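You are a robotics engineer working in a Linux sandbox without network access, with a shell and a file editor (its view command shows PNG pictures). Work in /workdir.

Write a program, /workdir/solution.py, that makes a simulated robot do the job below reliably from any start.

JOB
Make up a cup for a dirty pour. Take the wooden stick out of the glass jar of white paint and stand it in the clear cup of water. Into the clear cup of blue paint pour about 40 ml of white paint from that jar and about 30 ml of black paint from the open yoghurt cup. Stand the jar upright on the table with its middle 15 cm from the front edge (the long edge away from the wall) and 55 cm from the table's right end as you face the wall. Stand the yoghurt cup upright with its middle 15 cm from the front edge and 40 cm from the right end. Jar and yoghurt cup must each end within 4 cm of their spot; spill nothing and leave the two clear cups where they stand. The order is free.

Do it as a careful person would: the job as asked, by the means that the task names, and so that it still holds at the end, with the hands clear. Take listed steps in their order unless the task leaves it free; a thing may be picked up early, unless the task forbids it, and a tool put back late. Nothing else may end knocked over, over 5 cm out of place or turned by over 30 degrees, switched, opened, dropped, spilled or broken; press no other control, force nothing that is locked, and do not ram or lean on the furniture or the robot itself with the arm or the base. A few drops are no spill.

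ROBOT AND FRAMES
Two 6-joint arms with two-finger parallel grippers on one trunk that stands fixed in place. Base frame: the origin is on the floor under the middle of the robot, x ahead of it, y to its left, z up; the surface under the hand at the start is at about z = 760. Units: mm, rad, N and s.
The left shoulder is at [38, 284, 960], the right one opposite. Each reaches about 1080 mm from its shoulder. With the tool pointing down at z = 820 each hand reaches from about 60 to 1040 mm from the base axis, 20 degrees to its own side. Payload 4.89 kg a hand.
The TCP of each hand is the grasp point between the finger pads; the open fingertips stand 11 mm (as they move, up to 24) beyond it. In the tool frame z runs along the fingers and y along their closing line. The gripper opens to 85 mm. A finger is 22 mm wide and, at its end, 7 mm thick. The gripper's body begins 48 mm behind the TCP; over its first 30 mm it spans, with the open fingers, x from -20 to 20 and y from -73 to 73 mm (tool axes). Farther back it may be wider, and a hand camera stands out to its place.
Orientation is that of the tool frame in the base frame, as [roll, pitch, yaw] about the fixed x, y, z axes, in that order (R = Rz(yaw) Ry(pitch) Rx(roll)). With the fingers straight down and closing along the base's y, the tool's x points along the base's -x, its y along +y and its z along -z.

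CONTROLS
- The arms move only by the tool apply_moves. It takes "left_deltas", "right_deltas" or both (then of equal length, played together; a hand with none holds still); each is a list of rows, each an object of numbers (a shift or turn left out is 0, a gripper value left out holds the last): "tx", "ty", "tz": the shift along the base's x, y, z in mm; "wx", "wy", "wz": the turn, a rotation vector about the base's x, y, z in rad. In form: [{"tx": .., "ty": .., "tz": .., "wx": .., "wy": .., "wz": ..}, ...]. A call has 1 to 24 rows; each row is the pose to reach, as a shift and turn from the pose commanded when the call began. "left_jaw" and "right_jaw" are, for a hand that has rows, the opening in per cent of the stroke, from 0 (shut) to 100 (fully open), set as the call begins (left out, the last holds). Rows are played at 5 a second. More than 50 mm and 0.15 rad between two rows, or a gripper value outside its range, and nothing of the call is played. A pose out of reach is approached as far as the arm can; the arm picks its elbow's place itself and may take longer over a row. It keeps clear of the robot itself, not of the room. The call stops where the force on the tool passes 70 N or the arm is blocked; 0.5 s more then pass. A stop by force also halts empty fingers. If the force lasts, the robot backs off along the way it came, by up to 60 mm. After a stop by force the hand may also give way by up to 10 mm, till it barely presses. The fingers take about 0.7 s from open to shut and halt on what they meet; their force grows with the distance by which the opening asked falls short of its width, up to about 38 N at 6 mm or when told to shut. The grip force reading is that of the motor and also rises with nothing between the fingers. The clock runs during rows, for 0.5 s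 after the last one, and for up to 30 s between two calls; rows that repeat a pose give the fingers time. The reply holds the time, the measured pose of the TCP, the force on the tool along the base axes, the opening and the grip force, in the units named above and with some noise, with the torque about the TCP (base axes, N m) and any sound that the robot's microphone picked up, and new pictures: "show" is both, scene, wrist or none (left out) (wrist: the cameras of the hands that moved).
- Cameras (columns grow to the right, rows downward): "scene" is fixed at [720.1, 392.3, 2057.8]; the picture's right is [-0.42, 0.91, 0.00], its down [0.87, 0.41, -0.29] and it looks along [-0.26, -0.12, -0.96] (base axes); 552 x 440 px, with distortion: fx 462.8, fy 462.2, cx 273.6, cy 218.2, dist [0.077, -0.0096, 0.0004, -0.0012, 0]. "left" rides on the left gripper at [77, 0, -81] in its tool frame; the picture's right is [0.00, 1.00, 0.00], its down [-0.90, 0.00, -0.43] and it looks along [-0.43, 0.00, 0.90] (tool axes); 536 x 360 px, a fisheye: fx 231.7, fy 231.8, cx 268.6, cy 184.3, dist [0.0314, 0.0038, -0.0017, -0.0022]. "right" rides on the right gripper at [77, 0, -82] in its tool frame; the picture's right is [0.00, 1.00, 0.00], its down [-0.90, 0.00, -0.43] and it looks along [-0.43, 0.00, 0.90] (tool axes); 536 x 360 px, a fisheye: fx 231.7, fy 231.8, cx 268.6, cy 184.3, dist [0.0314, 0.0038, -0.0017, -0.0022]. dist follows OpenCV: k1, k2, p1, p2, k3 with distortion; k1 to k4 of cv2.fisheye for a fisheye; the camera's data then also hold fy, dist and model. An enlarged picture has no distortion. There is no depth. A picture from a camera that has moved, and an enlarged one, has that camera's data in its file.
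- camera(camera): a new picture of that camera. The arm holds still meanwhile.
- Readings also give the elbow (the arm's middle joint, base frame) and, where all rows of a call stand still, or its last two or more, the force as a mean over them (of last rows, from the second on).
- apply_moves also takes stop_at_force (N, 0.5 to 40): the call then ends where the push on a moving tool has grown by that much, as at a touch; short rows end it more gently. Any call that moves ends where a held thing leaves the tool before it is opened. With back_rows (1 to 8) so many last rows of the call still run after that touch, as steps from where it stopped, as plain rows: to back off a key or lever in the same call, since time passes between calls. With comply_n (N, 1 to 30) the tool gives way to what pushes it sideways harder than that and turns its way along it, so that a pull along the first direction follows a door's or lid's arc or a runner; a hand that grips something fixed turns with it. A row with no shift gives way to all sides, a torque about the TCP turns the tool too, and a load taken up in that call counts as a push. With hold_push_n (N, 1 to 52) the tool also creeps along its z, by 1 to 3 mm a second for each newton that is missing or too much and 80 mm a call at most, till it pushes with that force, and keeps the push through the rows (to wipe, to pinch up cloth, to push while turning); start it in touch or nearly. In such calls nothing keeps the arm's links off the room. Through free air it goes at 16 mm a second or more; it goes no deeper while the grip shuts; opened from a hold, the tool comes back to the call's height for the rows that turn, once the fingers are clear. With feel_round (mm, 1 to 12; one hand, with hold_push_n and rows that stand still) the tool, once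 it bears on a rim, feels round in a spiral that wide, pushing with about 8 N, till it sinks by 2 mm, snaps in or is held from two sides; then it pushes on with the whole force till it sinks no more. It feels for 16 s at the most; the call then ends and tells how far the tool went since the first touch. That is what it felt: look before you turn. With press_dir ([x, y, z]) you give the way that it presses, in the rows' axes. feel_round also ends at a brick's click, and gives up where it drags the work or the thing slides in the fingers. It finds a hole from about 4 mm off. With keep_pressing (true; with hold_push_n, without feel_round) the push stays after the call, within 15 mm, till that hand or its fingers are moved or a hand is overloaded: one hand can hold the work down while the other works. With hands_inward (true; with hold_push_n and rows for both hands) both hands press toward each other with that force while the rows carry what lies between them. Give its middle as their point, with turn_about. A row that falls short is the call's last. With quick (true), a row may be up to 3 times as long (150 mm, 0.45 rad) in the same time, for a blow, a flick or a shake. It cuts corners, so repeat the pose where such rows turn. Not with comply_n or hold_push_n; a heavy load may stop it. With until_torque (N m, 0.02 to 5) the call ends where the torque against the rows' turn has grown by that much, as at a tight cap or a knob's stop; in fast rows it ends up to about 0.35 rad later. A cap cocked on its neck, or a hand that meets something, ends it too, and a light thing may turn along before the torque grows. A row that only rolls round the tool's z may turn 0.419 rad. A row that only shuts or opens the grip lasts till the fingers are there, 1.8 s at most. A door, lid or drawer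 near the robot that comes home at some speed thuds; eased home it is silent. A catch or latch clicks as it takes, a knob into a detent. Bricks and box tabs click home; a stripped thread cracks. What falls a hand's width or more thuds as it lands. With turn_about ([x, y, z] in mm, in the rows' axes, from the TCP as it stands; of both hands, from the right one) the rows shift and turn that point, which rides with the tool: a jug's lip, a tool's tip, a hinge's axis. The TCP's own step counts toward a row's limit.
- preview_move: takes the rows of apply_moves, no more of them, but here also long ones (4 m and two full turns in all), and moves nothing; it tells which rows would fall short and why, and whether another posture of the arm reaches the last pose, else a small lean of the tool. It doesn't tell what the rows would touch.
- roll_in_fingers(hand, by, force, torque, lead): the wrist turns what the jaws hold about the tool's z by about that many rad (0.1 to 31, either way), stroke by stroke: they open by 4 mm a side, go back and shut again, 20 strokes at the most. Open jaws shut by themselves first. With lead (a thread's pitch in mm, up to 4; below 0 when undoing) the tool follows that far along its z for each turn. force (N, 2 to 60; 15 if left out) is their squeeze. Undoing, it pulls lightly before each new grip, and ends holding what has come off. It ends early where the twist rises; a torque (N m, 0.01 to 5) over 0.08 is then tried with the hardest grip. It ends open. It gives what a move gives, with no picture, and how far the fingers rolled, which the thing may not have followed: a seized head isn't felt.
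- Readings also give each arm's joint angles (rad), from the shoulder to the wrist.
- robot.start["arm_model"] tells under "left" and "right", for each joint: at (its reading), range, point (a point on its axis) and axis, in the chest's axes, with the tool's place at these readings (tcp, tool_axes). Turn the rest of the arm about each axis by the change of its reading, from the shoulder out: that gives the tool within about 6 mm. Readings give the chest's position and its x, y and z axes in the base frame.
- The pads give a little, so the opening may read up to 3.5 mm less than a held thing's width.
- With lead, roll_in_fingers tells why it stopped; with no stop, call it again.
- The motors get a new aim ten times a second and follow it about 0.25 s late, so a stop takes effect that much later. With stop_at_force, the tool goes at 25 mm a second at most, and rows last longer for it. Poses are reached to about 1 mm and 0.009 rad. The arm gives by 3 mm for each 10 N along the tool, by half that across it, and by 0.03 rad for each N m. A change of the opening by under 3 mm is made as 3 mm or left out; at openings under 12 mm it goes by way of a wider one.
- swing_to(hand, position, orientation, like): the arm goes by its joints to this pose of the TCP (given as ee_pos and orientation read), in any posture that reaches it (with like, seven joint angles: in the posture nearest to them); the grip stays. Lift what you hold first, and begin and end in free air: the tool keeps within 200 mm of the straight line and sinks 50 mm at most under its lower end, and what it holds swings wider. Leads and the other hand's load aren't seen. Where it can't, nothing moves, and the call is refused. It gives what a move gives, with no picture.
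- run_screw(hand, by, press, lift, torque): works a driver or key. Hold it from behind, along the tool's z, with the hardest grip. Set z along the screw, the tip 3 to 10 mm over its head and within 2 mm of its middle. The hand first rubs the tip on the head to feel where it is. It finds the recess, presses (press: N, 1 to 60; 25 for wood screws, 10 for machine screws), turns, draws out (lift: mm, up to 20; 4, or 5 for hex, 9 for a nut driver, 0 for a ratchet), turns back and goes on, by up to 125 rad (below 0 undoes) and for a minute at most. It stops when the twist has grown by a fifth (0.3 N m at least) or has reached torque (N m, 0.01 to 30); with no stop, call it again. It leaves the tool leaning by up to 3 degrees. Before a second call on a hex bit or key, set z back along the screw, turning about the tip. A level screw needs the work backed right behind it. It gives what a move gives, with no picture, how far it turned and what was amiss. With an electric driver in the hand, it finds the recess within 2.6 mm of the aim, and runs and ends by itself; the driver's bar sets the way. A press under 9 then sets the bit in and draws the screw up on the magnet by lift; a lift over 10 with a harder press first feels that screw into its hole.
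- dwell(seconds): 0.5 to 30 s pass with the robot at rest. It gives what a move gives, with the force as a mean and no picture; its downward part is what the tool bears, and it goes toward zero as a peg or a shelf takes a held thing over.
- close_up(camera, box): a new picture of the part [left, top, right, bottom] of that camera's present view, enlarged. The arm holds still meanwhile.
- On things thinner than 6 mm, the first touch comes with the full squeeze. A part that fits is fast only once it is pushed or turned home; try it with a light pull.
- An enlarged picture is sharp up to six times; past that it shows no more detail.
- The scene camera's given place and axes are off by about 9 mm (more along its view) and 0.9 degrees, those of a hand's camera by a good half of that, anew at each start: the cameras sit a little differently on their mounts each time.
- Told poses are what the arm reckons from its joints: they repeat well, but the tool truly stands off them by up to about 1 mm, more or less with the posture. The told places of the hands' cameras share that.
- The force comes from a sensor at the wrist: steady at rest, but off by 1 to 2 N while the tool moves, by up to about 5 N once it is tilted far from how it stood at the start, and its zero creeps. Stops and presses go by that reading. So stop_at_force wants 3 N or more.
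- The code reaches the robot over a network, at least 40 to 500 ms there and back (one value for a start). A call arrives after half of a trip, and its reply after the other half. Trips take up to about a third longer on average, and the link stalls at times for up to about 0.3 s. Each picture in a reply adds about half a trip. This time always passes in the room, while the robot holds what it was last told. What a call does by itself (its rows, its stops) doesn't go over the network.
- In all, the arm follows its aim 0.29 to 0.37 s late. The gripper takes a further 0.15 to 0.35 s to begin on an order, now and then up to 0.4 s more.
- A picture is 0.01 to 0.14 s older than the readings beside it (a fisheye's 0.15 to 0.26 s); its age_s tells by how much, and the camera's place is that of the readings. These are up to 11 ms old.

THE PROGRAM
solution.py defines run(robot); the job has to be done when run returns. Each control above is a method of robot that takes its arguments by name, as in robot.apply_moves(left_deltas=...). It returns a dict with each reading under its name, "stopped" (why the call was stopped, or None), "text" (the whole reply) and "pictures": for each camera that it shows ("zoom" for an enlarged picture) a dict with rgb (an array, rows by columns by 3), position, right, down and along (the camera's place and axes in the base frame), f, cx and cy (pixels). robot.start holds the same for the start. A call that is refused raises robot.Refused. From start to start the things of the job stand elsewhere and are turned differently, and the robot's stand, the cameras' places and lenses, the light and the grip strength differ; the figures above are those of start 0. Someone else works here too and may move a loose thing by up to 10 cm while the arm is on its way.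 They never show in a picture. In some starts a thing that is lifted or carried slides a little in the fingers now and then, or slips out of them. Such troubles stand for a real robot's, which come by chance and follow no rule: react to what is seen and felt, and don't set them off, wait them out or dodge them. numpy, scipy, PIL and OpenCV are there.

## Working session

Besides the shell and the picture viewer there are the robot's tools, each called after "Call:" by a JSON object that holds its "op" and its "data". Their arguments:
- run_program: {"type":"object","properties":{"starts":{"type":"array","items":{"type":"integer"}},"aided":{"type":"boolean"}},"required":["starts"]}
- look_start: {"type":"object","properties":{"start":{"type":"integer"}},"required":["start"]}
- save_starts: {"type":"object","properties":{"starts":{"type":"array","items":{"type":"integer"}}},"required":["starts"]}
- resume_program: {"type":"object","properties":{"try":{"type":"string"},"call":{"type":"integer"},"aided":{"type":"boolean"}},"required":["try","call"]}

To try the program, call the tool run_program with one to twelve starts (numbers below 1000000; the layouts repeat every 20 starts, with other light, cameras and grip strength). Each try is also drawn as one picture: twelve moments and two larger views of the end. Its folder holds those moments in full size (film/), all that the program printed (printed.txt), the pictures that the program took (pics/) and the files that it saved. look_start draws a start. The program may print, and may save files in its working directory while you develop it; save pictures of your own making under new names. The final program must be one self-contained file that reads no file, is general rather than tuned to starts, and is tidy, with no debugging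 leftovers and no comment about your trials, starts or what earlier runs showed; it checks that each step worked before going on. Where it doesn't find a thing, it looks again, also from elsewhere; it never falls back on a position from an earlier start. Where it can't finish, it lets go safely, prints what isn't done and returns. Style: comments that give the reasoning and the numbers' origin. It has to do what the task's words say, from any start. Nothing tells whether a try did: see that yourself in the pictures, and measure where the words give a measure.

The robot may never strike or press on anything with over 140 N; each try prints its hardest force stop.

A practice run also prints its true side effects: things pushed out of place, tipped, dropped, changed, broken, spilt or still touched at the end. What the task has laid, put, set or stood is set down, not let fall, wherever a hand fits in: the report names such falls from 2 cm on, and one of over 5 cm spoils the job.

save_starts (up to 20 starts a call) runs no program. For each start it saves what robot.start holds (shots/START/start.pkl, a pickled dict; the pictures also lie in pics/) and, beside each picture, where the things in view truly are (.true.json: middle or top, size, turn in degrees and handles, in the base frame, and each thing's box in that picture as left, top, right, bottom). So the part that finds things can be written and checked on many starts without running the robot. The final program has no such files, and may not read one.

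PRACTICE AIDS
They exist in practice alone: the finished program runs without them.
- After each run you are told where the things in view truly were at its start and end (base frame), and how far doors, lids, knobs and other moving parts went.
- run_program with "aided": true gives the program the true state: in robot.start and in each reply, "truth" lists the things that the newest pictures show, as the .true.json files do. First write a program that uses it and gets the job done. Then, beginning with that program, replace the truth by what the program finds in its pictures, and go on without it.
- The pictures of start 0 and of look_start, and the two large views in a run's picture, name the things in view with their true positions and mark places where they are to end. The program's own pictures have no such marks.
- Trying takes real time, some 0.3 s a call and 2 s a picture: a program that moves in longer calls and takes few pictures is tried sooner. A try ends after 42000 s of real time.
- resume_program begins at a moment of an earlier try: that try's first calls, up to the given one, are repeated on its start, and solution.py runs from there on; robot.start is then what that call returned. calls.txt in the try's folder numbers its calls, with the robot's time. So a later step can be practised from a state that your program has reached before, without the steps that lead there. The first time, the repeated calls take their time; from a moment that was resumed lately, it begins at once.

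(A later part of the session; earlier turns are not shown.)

```bash
cd /workdir; cat dev/b_move.py
```

```text
# --------------------------------------------------------------------------------------- hands

class Hand:
    """One arm with its gripper and camera, moved to poses (position, axes) of the base frame."""

    def __init__(self, robot, side):
        self.robot, self.side = robot, side
        self.reading = dict(robot.start)
        self.mount_error = np.zeros(6)
        self.held_width = None  # while it holds a thing: the opening under which that is gone

    def pose(self):
        angles = self.reading[self.side + "_orientation"]
        return (np.array(self.reading[self.side + "_ee_pos"], float),
                Rotation.from_euler("xyz", angles).as_matrix())

    def opening(self):
        return self.reading[self.side + "_opening"]

    def call(self, control, **arguments):
        reply = getattr(self.robot, control)(**arguments)
        self.reading.update(reply)
        if reply.get("stopped"): dbg('STOP', self.reading["t"], self.pose()[0], reply["stopped"][:90])  #DBG
        gone = "left the tool" in (reply.get("stopped") or "")
        if self.held_width is not None and (gone or self.opening() < self.held_width):
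            self.held_width = None
            raise Slipped("it slipped out of the fingers")
        return reply

    def rows(self, poses, start):
        """Poses as the shifts and turns from start that the controls take."""
        rows = [np.r_[position - start[0], Rotation.from_matrix(axes @ start[1].T).as_rotvec()]
                for position, axes in poses]
        names = ("tx", "ty", "tz", "wx", "wy", "wz")
        return {self.side + "_deltas": [dict(zip(names, map(float, row))) for row in rows]}

    def follow(self, poses, start=None, opening=None, touch=None):
        """Play the poses, a row each. With touch (N) it stops at that force and says if it did."""
        options = {} if touch is None else {"stop_at_force": touch}
        if opening is not None:
            options[self.side + "_jaw"] = 100 * opening / STROKE
        start = start or self.pose()
        for first in range(0, len(poses), 24):
            part = poses[first:first + 24]
            stopped = self.call("apply_moves", **self.rows(part, start), **options)["stopped"]
            if stopped and touch is None:
                raise Trouble(f"the {self.side} arm was stopped: {stopped}")
            if stopped:
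                return True
            start = part[-1]
        return False

    def move(self, position, axes=None, step=45, turn=0.14, **options):
        """Go straight to a pose, by step mm and turn rad a row at most, and settle for a row."""
        here, now = self.pose()
        spin = Rotation.from_matrix((now if axes is None else axes) @ now.T).as_rotvec()
        count = int(max(np.linalg.norm(position - here) / step, np.linalg.norm(spin) / turn)) + 1
        poses = [(here + share * (position - here), Rotation.from_rotvec(share * spin).as_matrix() @ now)
                 for share in np.r_[np.arange(1, count + 1) / count, 1]]
        return self.follow(poses, **options)

    def rise(self, height, **options):
        """Go straight up, if the TCP is less than this high over the table."""
        here = self.pose()[0]
        if here[2] < TABLE + height - 5:
            self.move(above(here, height), **options)

    def reaches(self, poses):
        """Whether the arm can go through these poses from where it is."""
        reply = self.robot.preview_move(**self.rows(poses, self.pose()))
        if "every row is in reach" not in reply["text"]: dbg('PREVIEW', reply["text"][:200])  #DBG
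        return "every row is in reach" in reply["text"]

    def set_fingers(self, opening):
        """Seven still rows outlast the gripper's delay (0.75 s at most) and its stroke (0.7 s)."""
        self.follow([self.pose()] * 7, opening=opening)

    def grip(self, opening, least, most):
        """Squeeze toward opening; True if the fingers halt on something of the right width."""
        self.set_fingers(opening)
        dbg('grip', self.opening(), self.reading[self.side + "_grip_force"])  #DBG
        if least <= self.opening() <= most:
            self.held_width = min(least, opening + 2)
        return self.held_width is not None

    def let_go(self, opening=STROKE):
        self.held_width = None
        self.set_fingers(opening)

    def back_off(self, distance):
        """Draw back along the fingers."""
        here, axes = self.pose()
        self.move(here - distance * axes[:, 2], step=15)

    def look(self, box=None):
        """A new view from the hand's camera; with box, an enlarged one of that part."""
        if box is None:
            picture = self.call("camera", camera=self.side)["pictures"][self.side]
        else:
            picture = self.call("close_up", camera=self.side, box=box)["pictures"]["zoom"]
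        return View(picture, self.mount_error)

    def look_down(self, place, height, heading=70):
        """A view from straight over a place. The heading keeps the wrist's last joint in range."""
        self.move(*camera_pose(above(place, 0), height, heading, 90 - CAMERA_LEAN))
        return self.look()


def clearance(position, axes, things):
    """The least gap between the open gripper and things, taken as upright cylinders."""
    fingers = lattice((-11, 11), (-50, 50), (11, -10, -30))
    links = lattice((-20, 20), np.linspace(-73, 73, 9), (-48, -78))
    wrist = lattice((-45, 0), (-45, 0, 45), (-90, -120))
    points = position + np.vstack([fingers, links, wrist]) @ axes.T
    gaps = [np.maximum(np.linalg.norm(points[:, :2] - thing.place, axis=1) - thing.radius,
                       points[:, 2] - TABLE - thing.height).min()
            for thing in things if thing.place is not None]
    return min(gaps, default=np.inf)


# ----------------------------------------------------------------------------------------- job

class Vessel(Thing):
    """A thing to pour from, with the way that it is gripped and poured."""

    def __init__(self, *thing, amount, spot, mouth, outline, lead, ml_per_degree, grip, widths, square):
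        super().__init__(*thing)
        self.amount, self.spot = amount, spot      # ml; (from the front edge, from the right end)
        self.mouth = mouth                         # radius of the mouth's sharpest edge
        self.outline = outline                     # (depth under the mouth, radius), from the lip
        self.lead = lead                           # how far past the cup's middle the lip belongs
        self.ml_per_degree = ml_per_degree         # what more tilt gives once the paint runs
        self.grip_height, self.grip_depth = grip   # the TCP: so far past the axis at that height
        self.widths = widths                       # opening to ask; least and most when held
        self.square = square                       # whether it is held by the flats of a flange
        self.to_pour, self.poured = True, 0.0
        self.in_cup_before = None                  # ml that the blue cup held before this paint
        self.pitch = self.in_hand = None           # tool pitch that has it upright; the mouth's middle
        self.first_hold = None                     # these two as they were when it was gripped

    def grip_pose(self, place, heading, pitch):
        axes = tool(heading, pitch)
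        return above(place, self.grip_height) + self.grip_depth * axes[:, 2], axes

    def upright_pose(self, place, lift, heading):
        """The tool pose that holds it upright with its foot this high over a place."""
        axes = tool(heading, self.pitch)
        return above(place, lift + self.height) - axes @ self.in_hand, axes

    def pouring_pose(self, cup, heading, tilt):
        """The tool pose that holds it tilted with its lip over the cup, as low as the rim allows."""
        forward, axis, spout = (direction(heading, rise) for rise in (0, 90 - tilt, -tilt))
        lip = self.outline[0, 1] * spout
        underside = self.outline[:, 1:] * spout - self.outline[:, :1] * axis - lip
        over_cup = underside @ forward + self.lead > -CUP_RIM - 5
        gap = np.interp(tilt, (30, 70), (24, 12))  # room for a turn of 10 degrees in the fingers
        mouth = above(cup, CUP_HEIGHT + gap - underside[over_cup, 2].min()) + self.lead * forward - lip
        axes = tool(heading, self.pitch + tilt)
        return mouth - axes @ self.in_hand, axes


class Job:
    PARK = np.array([380.0, 560.0, 1120.0])  # the left hand, out of the right one's way
    # Stands for the survey, from the table's corner; the first four cover the middle of its reach.
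    STANDS = ((290, 270), (520, 330), (480, 560), (210, 670),
              (230, 480), (250, 80), (520, 110), (640, 500), (420, 760), (200, 820))
    # Pairs of close views, from a thing's place. They keep it off the fingers, give the stick
    # its depth, and the second pair sees round the ceiling lamps' glare on a liquid.
    CLOSE_VIEWS = (((-65, -40), (35, -40)), ((-30, -90), (-10, 10)))
    READY_TILT = 30                          # neither vessel runs at 30 unless three quarters full

    def __init__(self, robot):
        self.hand, self.watcher = Hand(robot, "right"), Hand(robot, "left")
        self.corner = self.table_heading = None
        self.blue = Thing("cup of blue paint", blue_score, 33, 0.35, CUP_RIM, CUP_HEIGHT)
        self.water = Thing("cup of water", water_score, 45, 0.25, CUP_RIM, CUP_HEIGHT)
        # The white paint clings to the jar's neck and falls 13 behind the lip, hence the lead.
        self.jar = Vessel(
            "jar", jar_score, 84, 0.42, 32.5, 84, amount=40, spot=(150, 550), mouth=27,
            outline=np.array([(0, 24)] + [(d, 28 if d < 17 else 32.5) for d in range(85)]),
            lead=7, ml_per_degree=3.3, grip=(52, -1), widths=(50, 60, 68), square=False)
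        # The yoghurt cup is thin and gives: 58 asks for a squeeze of only 10 to 17 N. It is taken
        # deep in the fingers, so that its flange may slide by 25 and still be held.
        self.yoghurt = Vessel(
            "yoghurt cup", yoghurt_score, 56, 0.5, 39, 56, amount=30, spot=(150, 400), mouth=26.8,
            outline=np.array([(d, 33 if d < 3 else 28) for d in range(57)]),
            lead=2, ml_per_degree=2.0, grip=(54, 5), widths=(58, 59.3, 67), square=True)
        self.things = (self.blue, self.water, self.jar, self.yoghurt)

    def on_table(self, from_front, from_right):
        turn = self.table_heading
        return (self.corner + from_front * direction(turn) + from_right * direction(turn + 90))[:2]

    # -------------------------------------------------------------------------------- looking

    def get_ready(self):
        """Calibrate both hand cameras over the table's front strip, find its corner, look round."""
        for hand, side in ((self.watcher, 1), (self.hand, -1)):
            for x, y in ((420, 330), (480, 260), (380, 400), (520, 420)):
                picture = hand.look_down((x, side * y), 400, heading=180).picture
                hand.mount_error, edges_seen = mount_error(picture, *hand.pose(), hand.opening())
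                dbg('mount', hand.mount_error[:3], edges_seen)  #DBG
                table = hand is self.watcher or table_corner(View(picture, hand.mount_error))
                if edges_seen > 0.6 and table:
                    break
            else:
                raise Trouble("the table's edges or the fingers could not be made out")
        self.corner, self.table_heading = table
        self.watcher.move(self.PARK, tool(180, 90))
        dbg('corner', table)  #DBG
        self.survey(self.things)

    def survey(self, things):
        """Note the likeliest place of each thing, from more stands while one is missing."""
        best = dict.fromkeys(things, 0.0)
        for count, stand in enumerate(self.STANDS, 1):
            view = self.hand.look_down(self.on_table(*stand), 370)
            for thing in things:
                place, score = thing.locate([view], view.position, 300)
                if score > max(best[thing], thing.least_score):
                    thing.place, best[thing] = place, score
            if count >= 4 and all(best[thing] > thing.least_score + 0.1 for thing in things):
                break
        dbg('survey', [(t.name, t.place, round(float(s), 2)) for t, s in best.items()])  #DBG

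    def look_closely(self, thing, offsets):
        """Two close views of a thing, renewing its place; None if it isn't within 130 of it."""
        for _ in range(3):
            views = [self.hand.look_down(thing.place + offset, 290) for offset in offsets]
            place, score = thing.locate(views, thing.place, 130)
            dbg('close', thing.name, place, round(score, 2))  #DBG
            if score < thing.least_score:
                return None
            shift, thing.place = apart(place, thing.place), place
            if shift < 25:
                return views
        return None

    def find(self, thing):
        """Close views of a thing where it stands now, searching the table anew if need be."""
        self.hand.rise(180)
        for searched in (False, True):
            if searched:
                thing.place = None
                self.survey([thing])
            for offsets in self.CLOSE_VIEWS if thing.place is not None else ():
                views = self.look_closely(thing, offsets)
                if views:
                    return views
        raise Trouble(f"the {thing.name} was not found")

    def still_there(self, thing):
        """Whether a new view shows the thing at its place: someone may have moved it."""
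        place, score = thing.locate([self.hand.look()], thing.place, 130)
        dbg('still', thing.name, place - thing.place, round(score, 2))  #DBG
        return score > 0.8 * thing.least_score and apart(place, thing.place) < 6

    def find_from_here(self, thing, offsets):
        """Renew a cup's place with the hand full, shifting it level while the cup doesn't show."""
        here = self.hand.pose()[0]
        for x, y in offsets:
            if x or y:
                self.hand.move(here + (x, y, 0), step=20)
            place, score = thing.locate([self.hand.look()], thing.place, 130)
            dbg('here', thing.name, place - thing.place, round(score, 2))  #DBG
            if score > thing.least_score:
                shift, thing.place = apart(place, thing.place), place
                return shift
        raise Trouble(f"the {thing.name} was not found")

    # ---------------------------------------------------------------------------------- stick

    def find_stick(self, vessel, rim_radius):
        """The top end and direction of the stick if it stands in this vessel, else None."""
        stick = fit_stick(self.find(vessel), above(vessel.place, vessel.height), rim_radius)
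        if stick is None:
            views = self.look_closely(vessel, self.CLOSE_VIEWS[1])
            stick = views and fit_stick(views, above(vessel.place, vessel.height), rim_radius)
        return stick
< truncated lines 282-324 >
....hand.let_go(30)
        self.hand.back_off(70)

    def stand_stick(self):
        for _ in range(5):
            self.find(self.water)
            stick = self.find_stick(self.jar, 24)
            if stick is None:
                raise Trouble("the stick was not found in the jar")
            top, along = stick
            lean = np.degrees(np.arctan2(along[1], along[0]))
            axes = frame(direction((lean + 60) % 180 + 30), -along)  # across it, in the wrist's range
            try:
                if not self.draw_stick(top, along, axes):
                    continue
                self.dip_stick()
            except Trouble as trouble:
                print(f"Stick: {trouble}.")
                if self.hand.held_width is not None:
                    self.return_stick(top, along, axes)
            self.hand.let_go()
            if self.find_stick(self.water, CUP_RIM - 2.5):
                return
        raise Trouble("the stick could not be brought over")

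    # -------------------------------------------------------------------------------- vessels

    def best_approach(self, vessel, place, choices):
        """The first (heading, pitch) that the arm reaches with 8 of room, else the roomiest."""
        others = [thing for thing in self.things if thing is not vessel]

        def room(choice):
            return min(8, clearance(*vessel.grip_pose(place, *choice), others))

        for choice in sorted(choices, key=room, reverse=True):
            position, axes = vessel.grip_pose(place, *choice)
            if self.hand.reaches([(position - 100 * axes[:, 2], axes), (position, axes)]):
                dbg('approach', choice, clearance(position, axes, others))  #DBG
                return choice
        raise Trouble(f"the {vessel.name} or its spot is out of reach")

    def take(self, vessel, views):
        """Grip a vessel from behind and lift it. False if it wasn't where it had been seen.

        The fingers slant down by 50 degrees: the wrist then stays over all that stands about, the
        camera looks into the mouth, and tilting the hand further forward pours.
        """
        headings = (50, 65, 35, 80, 95, 110)
        if vessel.square:
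            flats = [flange_heading(view, above(vessel.place, vessel.height)) for view in views]
            flat = np.degrees(np.angle(np.exp(4j * np.radians(flats)).sum())) / 4
            flat = (flat - 25) % 90 + 25
            dbg('flats', flats, flat)  #DBG
            headings = flat + np.array([-2, 5, -10, 15, -20, 25, -30])  # a skew cup turns in the grip
        choices = [(heading, pitch) for heading in headings for pitch in (49, 42)]
        heading, vessel.pitch = self.best_approach(vessel, vessel.place, choices)
        position, axes = vessel.grip_pose(vessel.place, heading, vessel.pitch)
        before = position - 100 * axes[:, 2]
        self.hand.move(before + 70 * UP, axes, opening=STROKE)
        self.hand.move(before)
        if not self.still_there(vessel):
            return False
        self.hand.move(position, axes, step=15)
        mouth = above(vessel.place, vessel.height)
        shift, sure = fit_mouth(self.hand.look(), mouth, np.eye(3), vessel.mouth)
        dbg('at', shift, round(sure, 2))  #DBG
        if sure < 0.42 or np.linalg.norm(shift[:2]) > 7 or not self.hand.grip(*vessel.widths):
            self.hand.let_go()
            self.hand.back_off(100)
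            return False
        vessel.in_hand = axes.T @ (mouth + shift * (1, 1, 0) - position)
        vessel.first_hold = vessel.pitch, vessel.in_hand
        self.hand.move(position + OVERHEAD * UP - 15 * direction(heading), step=10)
        return True

    def check_hold(self, vessel, heading):
        """Measure where the mouth is in the hand, since the vessel may have slid.

        Its weight can only draw it out of the hand. So where the jar's mouth has come toward the
        hand, the jar has swung about the pads, and the tool must pitch further to hold it upright.
        """
        view = self.hand.look()
        position, axes = self.hand.pose()
        tilted = axes @ tool(heading, vessel.pitch).T
        shift, sure = fit_mouth(view, position + axes @ vessel.in_hand, tilted, vessel.mouth)
        if sure > 0.42:
            vessel.in_hand = vessel.in_hand + axes.T @ tilted @ shift
        pitch, in_hand = vessel.first_hold
        forward = (tool(0, pitch) @ (vessel.in_hand - in_hand))[0]
        rise = (tool(0, pitch) @ (vessel.in_hand - in_hand))[2]  #DBG
        if not vessel.square:
            swing = np.degrees(np.arctan2(-forward, vessel.height - vessel.grip_height))
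            vessel.pitch = pitch + np.clip(swing, 0, 20)
        dbg('hold', shift, round(sure, 2), self.hand.opening(), 'total', round(forward, 1), round(rise, 1), 'pitch', round(vessel.pitch, 1))  #DBG

    def carry(self, vessel, place, heading):
        self.hand.move(*vessel.upright_pose(place, OVERHEAD, heading), step=20, turn=0.06)

    def tip(self, vessel, heading, old, new, rate):
        """Change the tilt over the blue cup, by rate degrees a row at most."""
        count = int(abs(new - old) / rate) + 1
        poses = [vessel.pouring_pose(self.blue.place, heading, tilt)
                 for tilt in np.linspace(old, new, count + 1)]
        self.hand.follow(poses[1:], start=poses[0])

    def bring_over_cup(self, vessel, heading):
        """Hold the vessel ready over the blue cup, which is looked for again on the way there."""
        back, side = -direction(heading)[:2], direction(heading + 90)[:2]
        for _ in range(4):
            self.carry(vessel, self.blue.place + 110 * back, heading)
            self.check_hold(vessel, heading)
            self.find_from_here(self.blue, (0 * back, 70 * back, 70 * side, -70 * side))
            self.carry(vessel, self.blue.place + 20 * back, heading)
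            self.hand.move(*vessel.pouring_pose(self.blue.place, heading, 0), step=10)
            self.tip(vessel, heading, 0, self.READY_TILT, 3)
            self.check_hold(vessel, heading)
            place, score = self.blue.locate([self.hand.look()], self.blue.place, 130)
            dbg('ready', place - self.blue.place, round(score, 2))  #DBG
            if score > 0.8 * self.blue.least_score and apart(place, self.blue.place) < 8:
                self.blue.place = place
                self.hand.move(*vessel.pouring_pose(place, heading, self.READY_TILT), step=5)
                return
            self.straighten(vessel, heading)
        raise Trouble("the cup of blue paint would not stay in view")

    def straighten(self, vessel, heading):
        """From the ready tilt, come up and stand the vessel upright in the hand."""
        self.carry(vessel, self.hand.pose()[0], heading)

    def post_watcher(self):
        """Aim the left camera at the blue cup from the side; returns the box to enlarge.

        From 370 away and 26 degrees up it sees under the vessel, and the hand is over the stick.
        """
        target = above(self.blue.place, 45)
        position, axes = camera_pose(target, 370, 122, 180 - 26 - CAMERA_LEAN)
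        self.watcher.move(position + 130 * UP, axes)
        self.watcher.move(position, axes)
        column, row = self.watcher.look().pixels(target)
        return [int(column) - 45, int(row) - 45, int(column) + 45, int(row) + 45]  # sixfold

    def park_watcher(self):
        self.watcher.rise(300)
        self.watcher.move(self.PARK, tool(180, 90))

    def read_level(self, box, lowest, highest):
        for _ in range(2):
            level = paint_level(self.watcher.look(box), self.blue.place, lowest, highest)
            if level is not None:
                return level
        raise Trouble("the level in the blue cup could not be read")

    def meter(self, vessel, heading, most_tilt, box):
        """Tilt on in small steps, reading the level after each, until the amount is in the cup."""
        level = np.median([self.read_level(box, 12, 75) for _ in range(3)])
        if vessel.in_cup_before is None:
            vessel.in_cup_before = cup_volume(level)
        dbg('level', level)  #DBG

        def update():
            nonlocal level
            level = self.read_level(box, level - 2, level + 9)
            vessel.poured = cup_volume(level) - vessel.in_cup_before
            self.blue.circle_height = level
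            return self.hand.reading["t"], vessel.poured

        tilt = self.READY_TILT
        then, had = update()
        for _ in range(3):
            if vessel.poured > 0.85 * vessel.amount or tilt >= most_tilt:
                return
            start = max(self.READY_TILT, tilt - 2)
            self.tip(vessel, heading, self.READY_TILT, start, 2)
            tilt, flow = start, 0.0
            try:
                while tilt < most_tilt:
                    missing = vessel.amount - vessel.poured
                    if missing < 0.3 * flow:
                        break
                    step = np.clip(0.6 * (missing + 2 - 2.5 * flow) / vessel.ml_per_degree, 0, 1.5)
                    self.tip(vessel, heading, tilt, tilt + step, 3)
                    tilt += step
                    now, has = update()
                    flow, then, had = max(0.0, (has - had) / (now - then)), now, has
                    if has > 0.7: dbg(f'  t {now:.1f} tilt {tilt:.1f} level {level:.2f} ml {has:.1f} flow {flow:.1f} op {self.hand.opening()}')  #DBG
            finally:
                if self.hand.held_width is not None:
                    self.tip(vessel, heading, tilt, self.READY_TILT, 7)
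            self.hand.call("dwell", seconds=2)
            then, had = update()
            dbg('  settled', level, vessel.poured)  #DBG

    def pouring_heading(self, vessel):
        """The heading along which the arm can tilt the vessel furthest over the cup, and how far."""
        for most_tilt in (110, 100, 90, 80):
            for heading in (65, 55, 75, 45, 85):
                if self.hand.reaches([vessel.pouring_pose(self.blue.place, heading, tilt)
                                      for tilt in range(0, most_tilt + 1, 10)]):
                    dbg('pour', heading, most_tilt)  #DBG
                    return heading, most_tilt
        raise Trouble("the cup of blue paint is out of reach")

    def pour(self, vessel):
        heading, most_tilt = self.pouring_heading(vessel)
        self.bring_over_cup(vessel, heading)
        try:
            box = self.post_watcher()
            if not self.still_there(self.blue):
                raise Trouble("the cup of blue paint was moved")
            self.meter(vessel, heading, most_tilt, box)
            vessel.to_pour = False
        finally:
            self.park_watcher()
            if self.hand.held_width is not None:
                self.straighten(vessel, heading)

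    def free_place(self, vessel):
        """The vessel's spot, or up to 20 beside it where a neighbour leaves under 20 of room."""
        shifts = lattice(range(-20, 21, 2), range(-20, 21, 2))
        shifts = shifts[np.linalg.norm(shifts, axis=1) <= 20]
        places = self.on_table(*vessel.spot) + shifts
        gaps = [np.linalg.norm(places - thing.place, axis=1) - thing.radius - vessel.radius
                for thing in self.things if thing is not vessel and thing.place is not None]
        room = np.min(gaps, axis=0, initial=20)
        return places[np.argmax(room - 0.1 * np.linalg.norm(shifts, axis=1))]

    def set_down(self, vessel, place):
        """Lower the vessel until it bears on the table, and only then let go."""
        choices = [(heading, vessel.pitch) for heading in (70, 55, 85, 40, 100, 115)]
        heading, _ = self.best_approach(vessel, place, choices)
        self.carry(vessel, place, heading)
        self.check_hold(vessel, heading)
        self.hand.move(*vessel.upright_pose(place, 15, heading), step=15)
        touched = self.hand.move(*vessel.upright_pose(place, -15, heading), step=2, touch=4)
        dbg('touch', touched, self.hand.pose()[0] - vessel.upright_pose(place, 0, heading)[0])  #DBG
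        self.hand.let_go()
        vessel.place = place
        self.hand.back_off(100)

    def use(self, vessel):
        """Pour from a vessel and stand it on its spot, taking it anew while either is left to do."""
        for _ in range(6):
            views = self.find(vessel)
            if not vessel.to_pour and apart(vessel.place, self.on_table(*vessel.spot)) < 28:
                return
            try:
                if not self.take(vessel, views):
                    continue
                try:
                    if vessel.to_pour:
                        self.pour(vessel)
                finally:
                    if self.hand.held_width is not None:
                        self.set_down(vessel, self.free_place(vessel))
            except Trouble as trouble:
                print(f"The {vessel.name}: {trouble}.")
                if isinstance(trouble, Slipped):
                    vessel.place = self.hand.pose()[0][:2]
                self.clear_hand()
                self.find(self.blue)
        raise Trouble("it failed time and again")

    def clear_hand(self):
        """After a mishap: lower what is still held till it bears, let go and draw away."""
        if self.hand.held_width is not None:
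            self.hand.held_width = None
            self.hand.move(above(self.hand.pose()[0], 20), step=5, touch=4)
        self.hand.let_go()
        self.hand.back_off(100)

    def attempt(self, task, step, *arguments):
        """Do a step of the job; where it can't be done, say so and free the hand. True if done."""
        try:
            step(*arguments)
            return True
        except (Trouble, self.hand.robot.Refused) as trouble:
            print(f"Not done: {task} ({trouble}).")
        with suppress(Trouble, self.hand.robot.Refused):
            self.clear_hand()
        return False


def run(robot):
    np.set_printoptions(precision=1, suppress=True, linewidth=160)  #DBG
    job = Job(robot)
    if not job.attempt("the whole job", job.get_ready):
        return
    if job.attempt("standing the stick in the water", job.stand_stick):
        vessels = [job.jar, job.yoghurt]
    else:
        print("Not done: pouring from the jar and moving it, since the stick may be in it.")
        vessels = [job.yoghurt]
    vessels = [vessel for vessel in vessels
               if job.attempt(f"pouring from the {vessel.name} and placing it", job.use, vessel)]
    for vessel in vessels[:-1]:  # it may have been moved since
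        job.attempt(f"placing the {vessel.name}", job.use, vessel)
    job.attempt("raising the hand", job.hand.rise, 250)
    for vessel in vessels:
        off = apart(vessel.place, job.on_table(*vessel.spot))
        verdict = "Done" if abs(vessel.poured / vessel.amount - 1) < 0.25 else "Not done as asked"
        print(f"{verdict}: {vessel.poured:.0f} ml of {vessel.amount} poured from the {vessel.name}, "
              f"which stands {off:.0f} mm from its spot.")
```

```bash
cd /workdir; cat dev/build.sh; cat dev/h2.py; cat dev/t15.py; cat dev/t17.py; cat dev/t19.py; ls runs | tail -30
```

```text
#!/bin/bash
cd /workdir/dev
if [ "$1" = final ]; then cat a_head.py b_move.py | grep -v '#DBG$' > ../solution.py; else cat a_head.py b_move.py > ../solution.py; fi
python3 -m py_compile ../solution.py && wc ../solution.py
import glob,pickle,time,json,re,numpy as np
exec(open('/workdir/dev/a_head.py').read()); exec(open('/workdir/dev/b_move.py').read())
from pm import show
np.set_printoptions(precision=2,suppress=True,linewidth=160)
def pic(f):
    j=json.load(open(f[:-4]+'.json')); P={k:(np.array(v) if isinstance(v,list) else v) for k,v in j.items()}
    P['rgb']=cv2.imread(f)[...,::-1].copy(); return P
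def err(run,side):
    P=pic(sorted(glob.glob(f'{run}/pics/*_{side}.png'))[1]); A=np.column_stack([P['right'],P['down'],P['along']])
    M=np.array([[0,1,0],[-.9021,0,-.4316],[-.4316,0,.9021]]); R=A@M
    return mount_error(P,P['position']-R@np.array([77,0,-81.5]),R,85.2)[0]
def rect(v,m,half=50,step=.5):
    s=np.arange(-half,half,step); X=m+lattice(s,s,[0]).reshape(len(s),len(s),3)
    col=v.colours(); return np.dstack([v.sample(col[...,k],X) for k in range(3)])*200
from h2 import *
RUNS={'011_start12':(583,-223),'011_start13':(620,-272),'011_start14':(609,-220),'011_start15':(546,-280),'012_start17':(660,-157),'012_start18':(655,-215),'012_start24':(615,-204),'012_start30':(670,-172)}
def seqs(run):
    fs=sorted(glob.glob(f'/workdir/runs/{run}/pics/*zoom.png')); n=np.array([int(f[-12:-9]) for f in fs])
    cut=np.r_[0,np.where(np.diff(n)>20)[0]+1,len(n)]
    return [fs[a:b] for a,b in zip(cut[:-1],cut[1:])]
if __name__=='__main__':
  for which in (0,1):
    rows=[]
    for run,c in RUNS.items():
        e=err('/workdir/runs/'+run,'left'); S=seqs(run)[which]; c=np.array(c,float); strip=[]
        for k,f in enumerate(S):
            v=View(pic(f),e); col=v.colours()
            side=direction(np.degrees(np.arctan2(*(c-v.position[:2])[::-1]))-90)
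            u=np.arange(-24,12,1.); z=np.arange(125,28,-.6)
            P=above(c,0)+u[None,:,None]*-side+z[:,None,None]*UP
            P=above(c,0)+(u[None,:,None]+6)*side+z[:,None,None]*UP
            strip.append(np.dstack([v.sample(col[...,j],P) for j in range(3)])*220)
        a=(16 if which==0 else 11)+3
        strip=(strip+[strip[0]*0]*60)[a+(4 if which==0 else 0):][:26]
        rows.append(np.hstack([cv2.resize(s,(60,162)) for s in strip]))
    show([np.vstack(rows)],1,out=f'/workdir/view/m{which}.png')
from t15 import *
import sys
def dbg(*a): print(*a,end=' ')
for which in map(int,sys.argv[1]):
  for run,c in RUNS.items():
    e=err('/workdir/runs/'+run,'left'); S=seqs(run)[which]; c=np.array(c,float)
    V=[View(pic(f),e) for f in S]; print(run[-2:],end=' '); t=time.time(); G=Gauge(V[0],c); t=time.time()-t; v0=cup_volume(G.level); out=[]; t2=time.time()
    for v in V[1:]:
        G.update(v); l,ls,p,pm=G.last
        if out or abs(cup_volume(G.level)-v0)>1: out.append(f'{cup_volume(G.level)-v0:.0f}[{cup_volume(l)-v0:.0f}:{ls*10:.0f}'+(f' {cup_volume(p)-v0:.0f}:{pm*10:.0f}]' if p else ']'))
    print(f'{t:.1f}s {(time.time()-t2)/len(V):.2f}s\n   ',*out)
from t15 import *
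def dbg(*a): pass
for run in ('011_start15','012_start17','012_start18','012_start24','012_start30','011_start12'):
    c=np.array(RUNS[run],float); e=err('/workdir/runs/'+run,'left'); S=seqs(run)[1]
    V=[View(pic(f),e) for f in S]; G=Gauge(V[0],c); L0=G.level; v0=cup_volume(L0)
    r0=G.redness(V[0]); bg=ndimage.grey_opening(cv2.GaussianBlur(r0,(0,0),1),size=(17,17))
    dark=np.clip((-0.35-bg)/.25,0,1)
    Ls=L0+np.arange(-1,16,.1); P=[G.surface+L*UP for L in Ls]
    UV=[V[0].pixels(p) for p in P]
    smp=lambda im,uv: ndimage.map_coordinates(im,[uv[:,1],uv[:,0]],order=1)
    W=np.array([smp(dark,uv) for uv in UV]); W=W*smp(dark,UV[10])
    near=((G.surface-G.middle)@direction(G.heading))<4
    print(run)
    for name in ('plain','near','dark'):
        out=[]
        for v in V[12:]:
            D=G.detail(v); X=np.array([smp(D,uv) for uv in UV]); p=G.pattern
            w={'plain':np.ones_like(W),'near':np.ones_like(W)*near,'dark':W}[name]
            m=(w*X*p).sum(1)/np.sqrt((w*X*X).sum(1)*(w*p*p).sum(1)+1e-9)
            k=m.argmax(); far=np.abs(Ls-Ls[k])>1.2; far&=(Ls>Ls[k]-1.5)&(Ls<Ls[k]+5)
            if out or k>13: out.append(f'{cup_volume(Ls[k])-v0:.0f}:{m[k]*10:.0f}/{m[far].max()*10 if far.any() else 0:.0f}')
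        print('  ',name,*out[:16])
003_start0
004_start0
004_start16
005_start0
006_start0
007_start0
008_start0
008_start11
008_start16
008_start4
009_start1
009_start11
009_start16
009_start19
009_start2
009_start3
009_start5
009_start8
010_start10
010_start6
010_start7
010_start9
011_start12
011_start13
011_start14
011_start15
012_start17
012_start18
012_start24
012_start30
```

```bash
cd /workdir; sed -n 278,330p dev/b_move.py; cat dev/pm.py; cat dev/mont.py
```

```text
        if stick is None:
            views = self.look_closely(vessel, self.CLOSE_VIEWS[1])
            stick = views and fit_stick(views, above(vessel.place, vessel.height), rim_radius)
        return stick

    def draw_stick(self, top, along, axes):
        """Pinch the stick's end by its faces and pull it out along itself. True if it came."""
        self.hand.move(top + 70 * along, axes, opening=34)
        if not self.still_there(self.jar):
            return False
        self.hand.move(top, step=15)
        if not self.hand.grip(0, 0.7, 9):
            self.hand.let_go(34)
            self.hand.back_off(70)
            return False
        self.hand.move(top + 110 * along, step=10)  # 94 of it were inside
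        return True

    def dip_stick(self):
        """Lower the stick upright to the water cup's floor, lean it to the rim and let it go."""
        across = self.hand.pose()[1][:, 0] * (1, 1, 0)
        across /= np.linalg.norm(across)
        upright, high = frame(across, -UP), STICK_LENGTH + 110
        for _ in range(4):
            self.hand.move(above(self.water.place, high), upright, step=25, turn=0.12)
            if self.find_from_here(self.water, ((0, 0), (50, 0), (0, -60), (-50, 0), (0, 60))) < 5:
                break
        self.hand.move(above(self.water.place, high), step=25)
        self.hand.move(above(self.water.place, STICK_LENGTH + 18), step=15)
        self.hand.move(above(self.water.place, STICK_LENGTH - 15), step=2, touch=3)
        length = self.hand.pose()[0][2] - TABLE - 3  # the cup's floor is 3 thick
        dbg('stick length', length)  #DBG
        self.hand.move(above(self.water.place, length + 8), step=8)
        # It comes to rest at 55 degrees; at 65 it is still clear of the rim and has little way left.
        lean = np.cross(UP, across)
        along = lean * np.cos(np.radians(65)) + UP * np.sin(np.radians(65))
        foot = above(self.water.place, 5) - 14 * lean
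        self.hand.move(foot + length * along, frame(across, -along), step=8, turn=0.06)
        self.hand.let_go(30)
        self.hand.back_off(70)

    def return_stick(self, top, along, axes):
        """Slide the stick back to where it was taken from."""
        self.hand.rise(STICK_LENGTH + 110)
        self.hand.move(top + 110 * along, axes, step=25, turn=0.12)
        self.hand.move(top, step=5, touch=3)
        self.hand.let_go(30)
        self.hand.back_off(70)

    def stand_stick(self):
        for _ in range(5):
            self.find(self.water)
            stick = self.find_stick(self.jar, 24)
import sys,pickle,cv2,numpy as np
def load(f): return pickle.load(open(f,'rb'))
def show(ims,cols,w=None,names=None,out='/workdir/view/m.png'):
    o=[]
    for i,im in enumerate(ims):
        im=np.ascontiguousarray(np.clip(im,0,255).astype(np.uint8))
        if im.ndim==2: im=np.dstack([im]*3)
        im=np.ascontiguousarray(im[...,::-1])
        if w: s=w/im.shape[1]; im=cv2.resize(im,None,fx=s,fy=s,interpolation=cv2.INTER_AREA if s<1 else cv2.INTER_CUBIC)
        if names: cv2.putText(im,names[i][-40:],(4,14),0,.45,(0,0,255),1)
        o.append(im)
    h=max(i.shape[0] for i in o); W=max(i.shape[1] for i in o)
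    o=[cv2.copyMakeBorder(i,0,h-i.shape[0],0,W-i.shape[1],0) for i in o]
    while len(o)%cols: o.append(o[0]*0)
    cv2.imwrite(out,np.vstack([np.hstack(o[i:i+cols]) for i in range(0,len(o),cols)]))
if __name__=='__main__':
    fs=sys.argv[3:]
    show([load(f)['rgb'] for f in fs],int(sys.argv[1]),int(sys.argv[2]),['/'.join(f.split('/')[-2:]) for f in fs])
import sys,cv2,numpy as np
def mont(files,out,cols=3,w=540):
    ims=[]
    for f in files:
        im=cv2.imread(f); s=w/im.shape[1]
        im=cv2.resize(im,None,fx=s,fy=s,interpolation=cv2.INTER_AREA if s<1 else cv2.INTER_CUBIC)[:,:w]
        cv2.putText(im,'/'.join(f.split('/')[-2:])[-40:],(4,14),0,.45,(0,0,255),1); ims.append(im)
    h=max(i.shape[0] for i in ims)
    ims=[cv2.copyMakeBorder(i,0,h-i.shape[0],0,w-i.shape[1],0) for i in ims]
    while len(ims)%cols: ims.append(ims[0]*0)
    cv2.imwrite(out,np.vstack([np.hstack(ims[i:i+cols]) for i in range(0,len(ims),cols)]))
if __name__=='__main__':
    mont(sys.argv[3:],'/workdir/view/m.png',int(sys.argv[1]),int(sys.argv[2]))
```

```bash
cd /workdir; cat runs/012_start24/dbg.txt; cat runs/012_start24/printed.txt; ls runs/012_start24
```

```text
mount [-5.6 -1.5  9.4] 0.5925925925925926
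mount [-5.5 -1.6  9.3] 0.5740740740740741
mount [-5.6 -1.5  9.6] 0.5925925925925926
mount [-5.5 -1.8  9.1] 0.6296296296296297
mount [ 1.8 -3.7 -6.4] 0.9444444444444444
corner 0.8470830841064455 0.9978504589625767
corner (array([ 328.8, -551.8,  760. ]), np.float64(0.0))
survey [('cup of blue paint', array([ 615.9, -203.8]), 0.63), ('cup of water', array([525.7, 160.4]), 0.95), ('jar', array([794.7,  90.6]), 0.86), ('yoghurt cup', array([901.6,  61.9]), 0.93)]
close cup of water [525.2 160.3] 0.98
close jar [793.6  90.4] 0.94
stick [ -3.5 -22.  261.5  59.1  45.8] 1.0
still jar [-1.8 -1.1] 0.82
grip 1.7 33.0
here cup of water [-1.2 -1.1] 0.98
STOP 66.9 [523.4 159.5 903.8] stopped in row 10 (right hand): the force on the tool changed by as much as was asked; the
stick length 140.79999999999995
close cup of water [525.6 160.5] 0.77
stick [ -5.7 -32.5 262.1  55.8  45.7] 1.09
close jar [793.5  90.2] 0.98
approach (50, 49) 21.631638462231948
still jar [1.2 0.3] 0.99
at [ 0.3 -0.2 -1.5] 0.58
grip 64.3 40.0
pour 65 110
hold [-1.4 -3.6 -2.4] 0.63 63.6 total -3.8 -2.4 pitch 55.8
here cup of blue paint [-0.2  0.2] 0.54
hold [-0.2 -1.1  1.5] 0.63 63.6 total -5.1 -1.0 pitch 58.0
ready [ 0.4 -0.9] 0.96
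still cup of blue paint [-0.3  0.3] 0.95
level 32.59999999999992
  t 159.9 tilt 55.5 level 34.20 ml 4.2 flow 2.3 op 63.6
  t 161.6 tilt 57.0 level 36.70 ml 10.8 flow 3.9 op 63.6
  t 163.2 tilt 58.5 level 38.60 ml 15.9 flow 3.2 op 63.6
  t 165.0 tilt 60.0 level 40.60 ml 21.4 flow 3.1 op 63.6
  t 166.8 tilt 61.5 level 43.10 ml 28.4 flow 3.9 op 63.6
  t 168.6 tilt 62.2 level 44.60 ml 32.7 flow 2.4 op 63.6
  t 170.3 tilt 62.8 level 45.70 ml 35.8 flow 1.9 op 63.6
  t 172.0 tilt 63.1 level 47.00 ml 39.6 flow 2.2 op 63.6
  settled 48.00000000000125 42.57773074952878
approach (70, np.float64(57.97804191230204)) 113.68134346754155
hold [-0.9 -2.  -2.2] 0.58 62.9 total -6.9 -3.6 pitch 61.1
STOP 196.9 [478.6  -1.7 818.8] stopped in row 9 (right hand): the force on the tool changed by as much as was asked; the 
touch True [ 0.4 -0.3  3.2]
close jar [471.2 -14.3] 0.78
close yoghurt cup [902.1  64.2] 0.94
flats [np.float64(56.95393707567173), np.float64(56.65237921399275)] 56.80315814483224
approach (np.float64(54.80315814483224), 49) 239.56305225394829
still yoghurt cup [0.1 0. ] 0.93
at [0.3 0.2 1.8] 0.77
grip 61.7 14.2
pour 65 110
hold [ 0.8 -0.3 -6.2] 0.77 61.7 total 0.1 -6.2 pitch 49
here cup of blue paint [0.4 2.5] 0.69
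hold [-0.3 -0.3  1.1] 0.77 61.7 total -0.3 -5.1 pitch 49
ready [-0.4 -1.7] 0.87
still cup of blue paint [ 0.  -0.3] 0.87
level 48.29999999999987
  t 296.9 tilt 67.5 level 54.50 ml 18.9 flow 10.8 op 61.7
  t 299.1 tilt 67.5 level 54.70 ml 19.5 flow 0.3 op 61.7
  t 300.8 tilt 69.0 level 55.30 ml 21.4 flow 1.1 op 61.7
  t 302.5 tilt 70.5 level 56.00 ml 23.6 flow 1.3 op 61.7
  t 304.2 tilt 72.0 level 56.10 ml 23.9 flow 0.2 op 61.7
  t 305.9 tilt 73.5 level 57.00 ml 26.8 flow 1.7 op 61.7
  t 307.5 tilt 73.8 level 57.20 ml 27.4 flow 0.4 op 61.7
  t 309.2 tilt 74.9 level 57.20 ml 27.4 flow 0.0 op 61.7
  t 310.8 tilt 76.2 level 57.30 ml 27.7 flow 0.2 op 61.7
  t 312.5 tilt 77.4 level 57.90 ml 29.7 flow 1.1 op 61.7
  settled 58.50000000000155 31.60368567562263
approach (70, 49) 37.074605952066264
hold [0.3 0.7 0.4] 0.77 61.7 total 0.5 -4.7 pitch 49
STOP 336.7 [ 478.9 -148.7  814.3] stopped in row 11 (right hand): the force on the tool changed by as much as was asked; the
touch True [ 0.1  0.4 -0.7]
close yoghurt cup [ 480.8 -148.9] 0.9
close jar [471.4 -14.4] 0.7
Done: 43 ml of 40 poured from the jar, which stands 15 mm from its spot.
Done: 32 ml of 30 poured from the yoghurt cup, which stands 4 mm from its spot.
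calls.txt
dbg.txt
film
film.png
pics
printed.txt
solution.py
```

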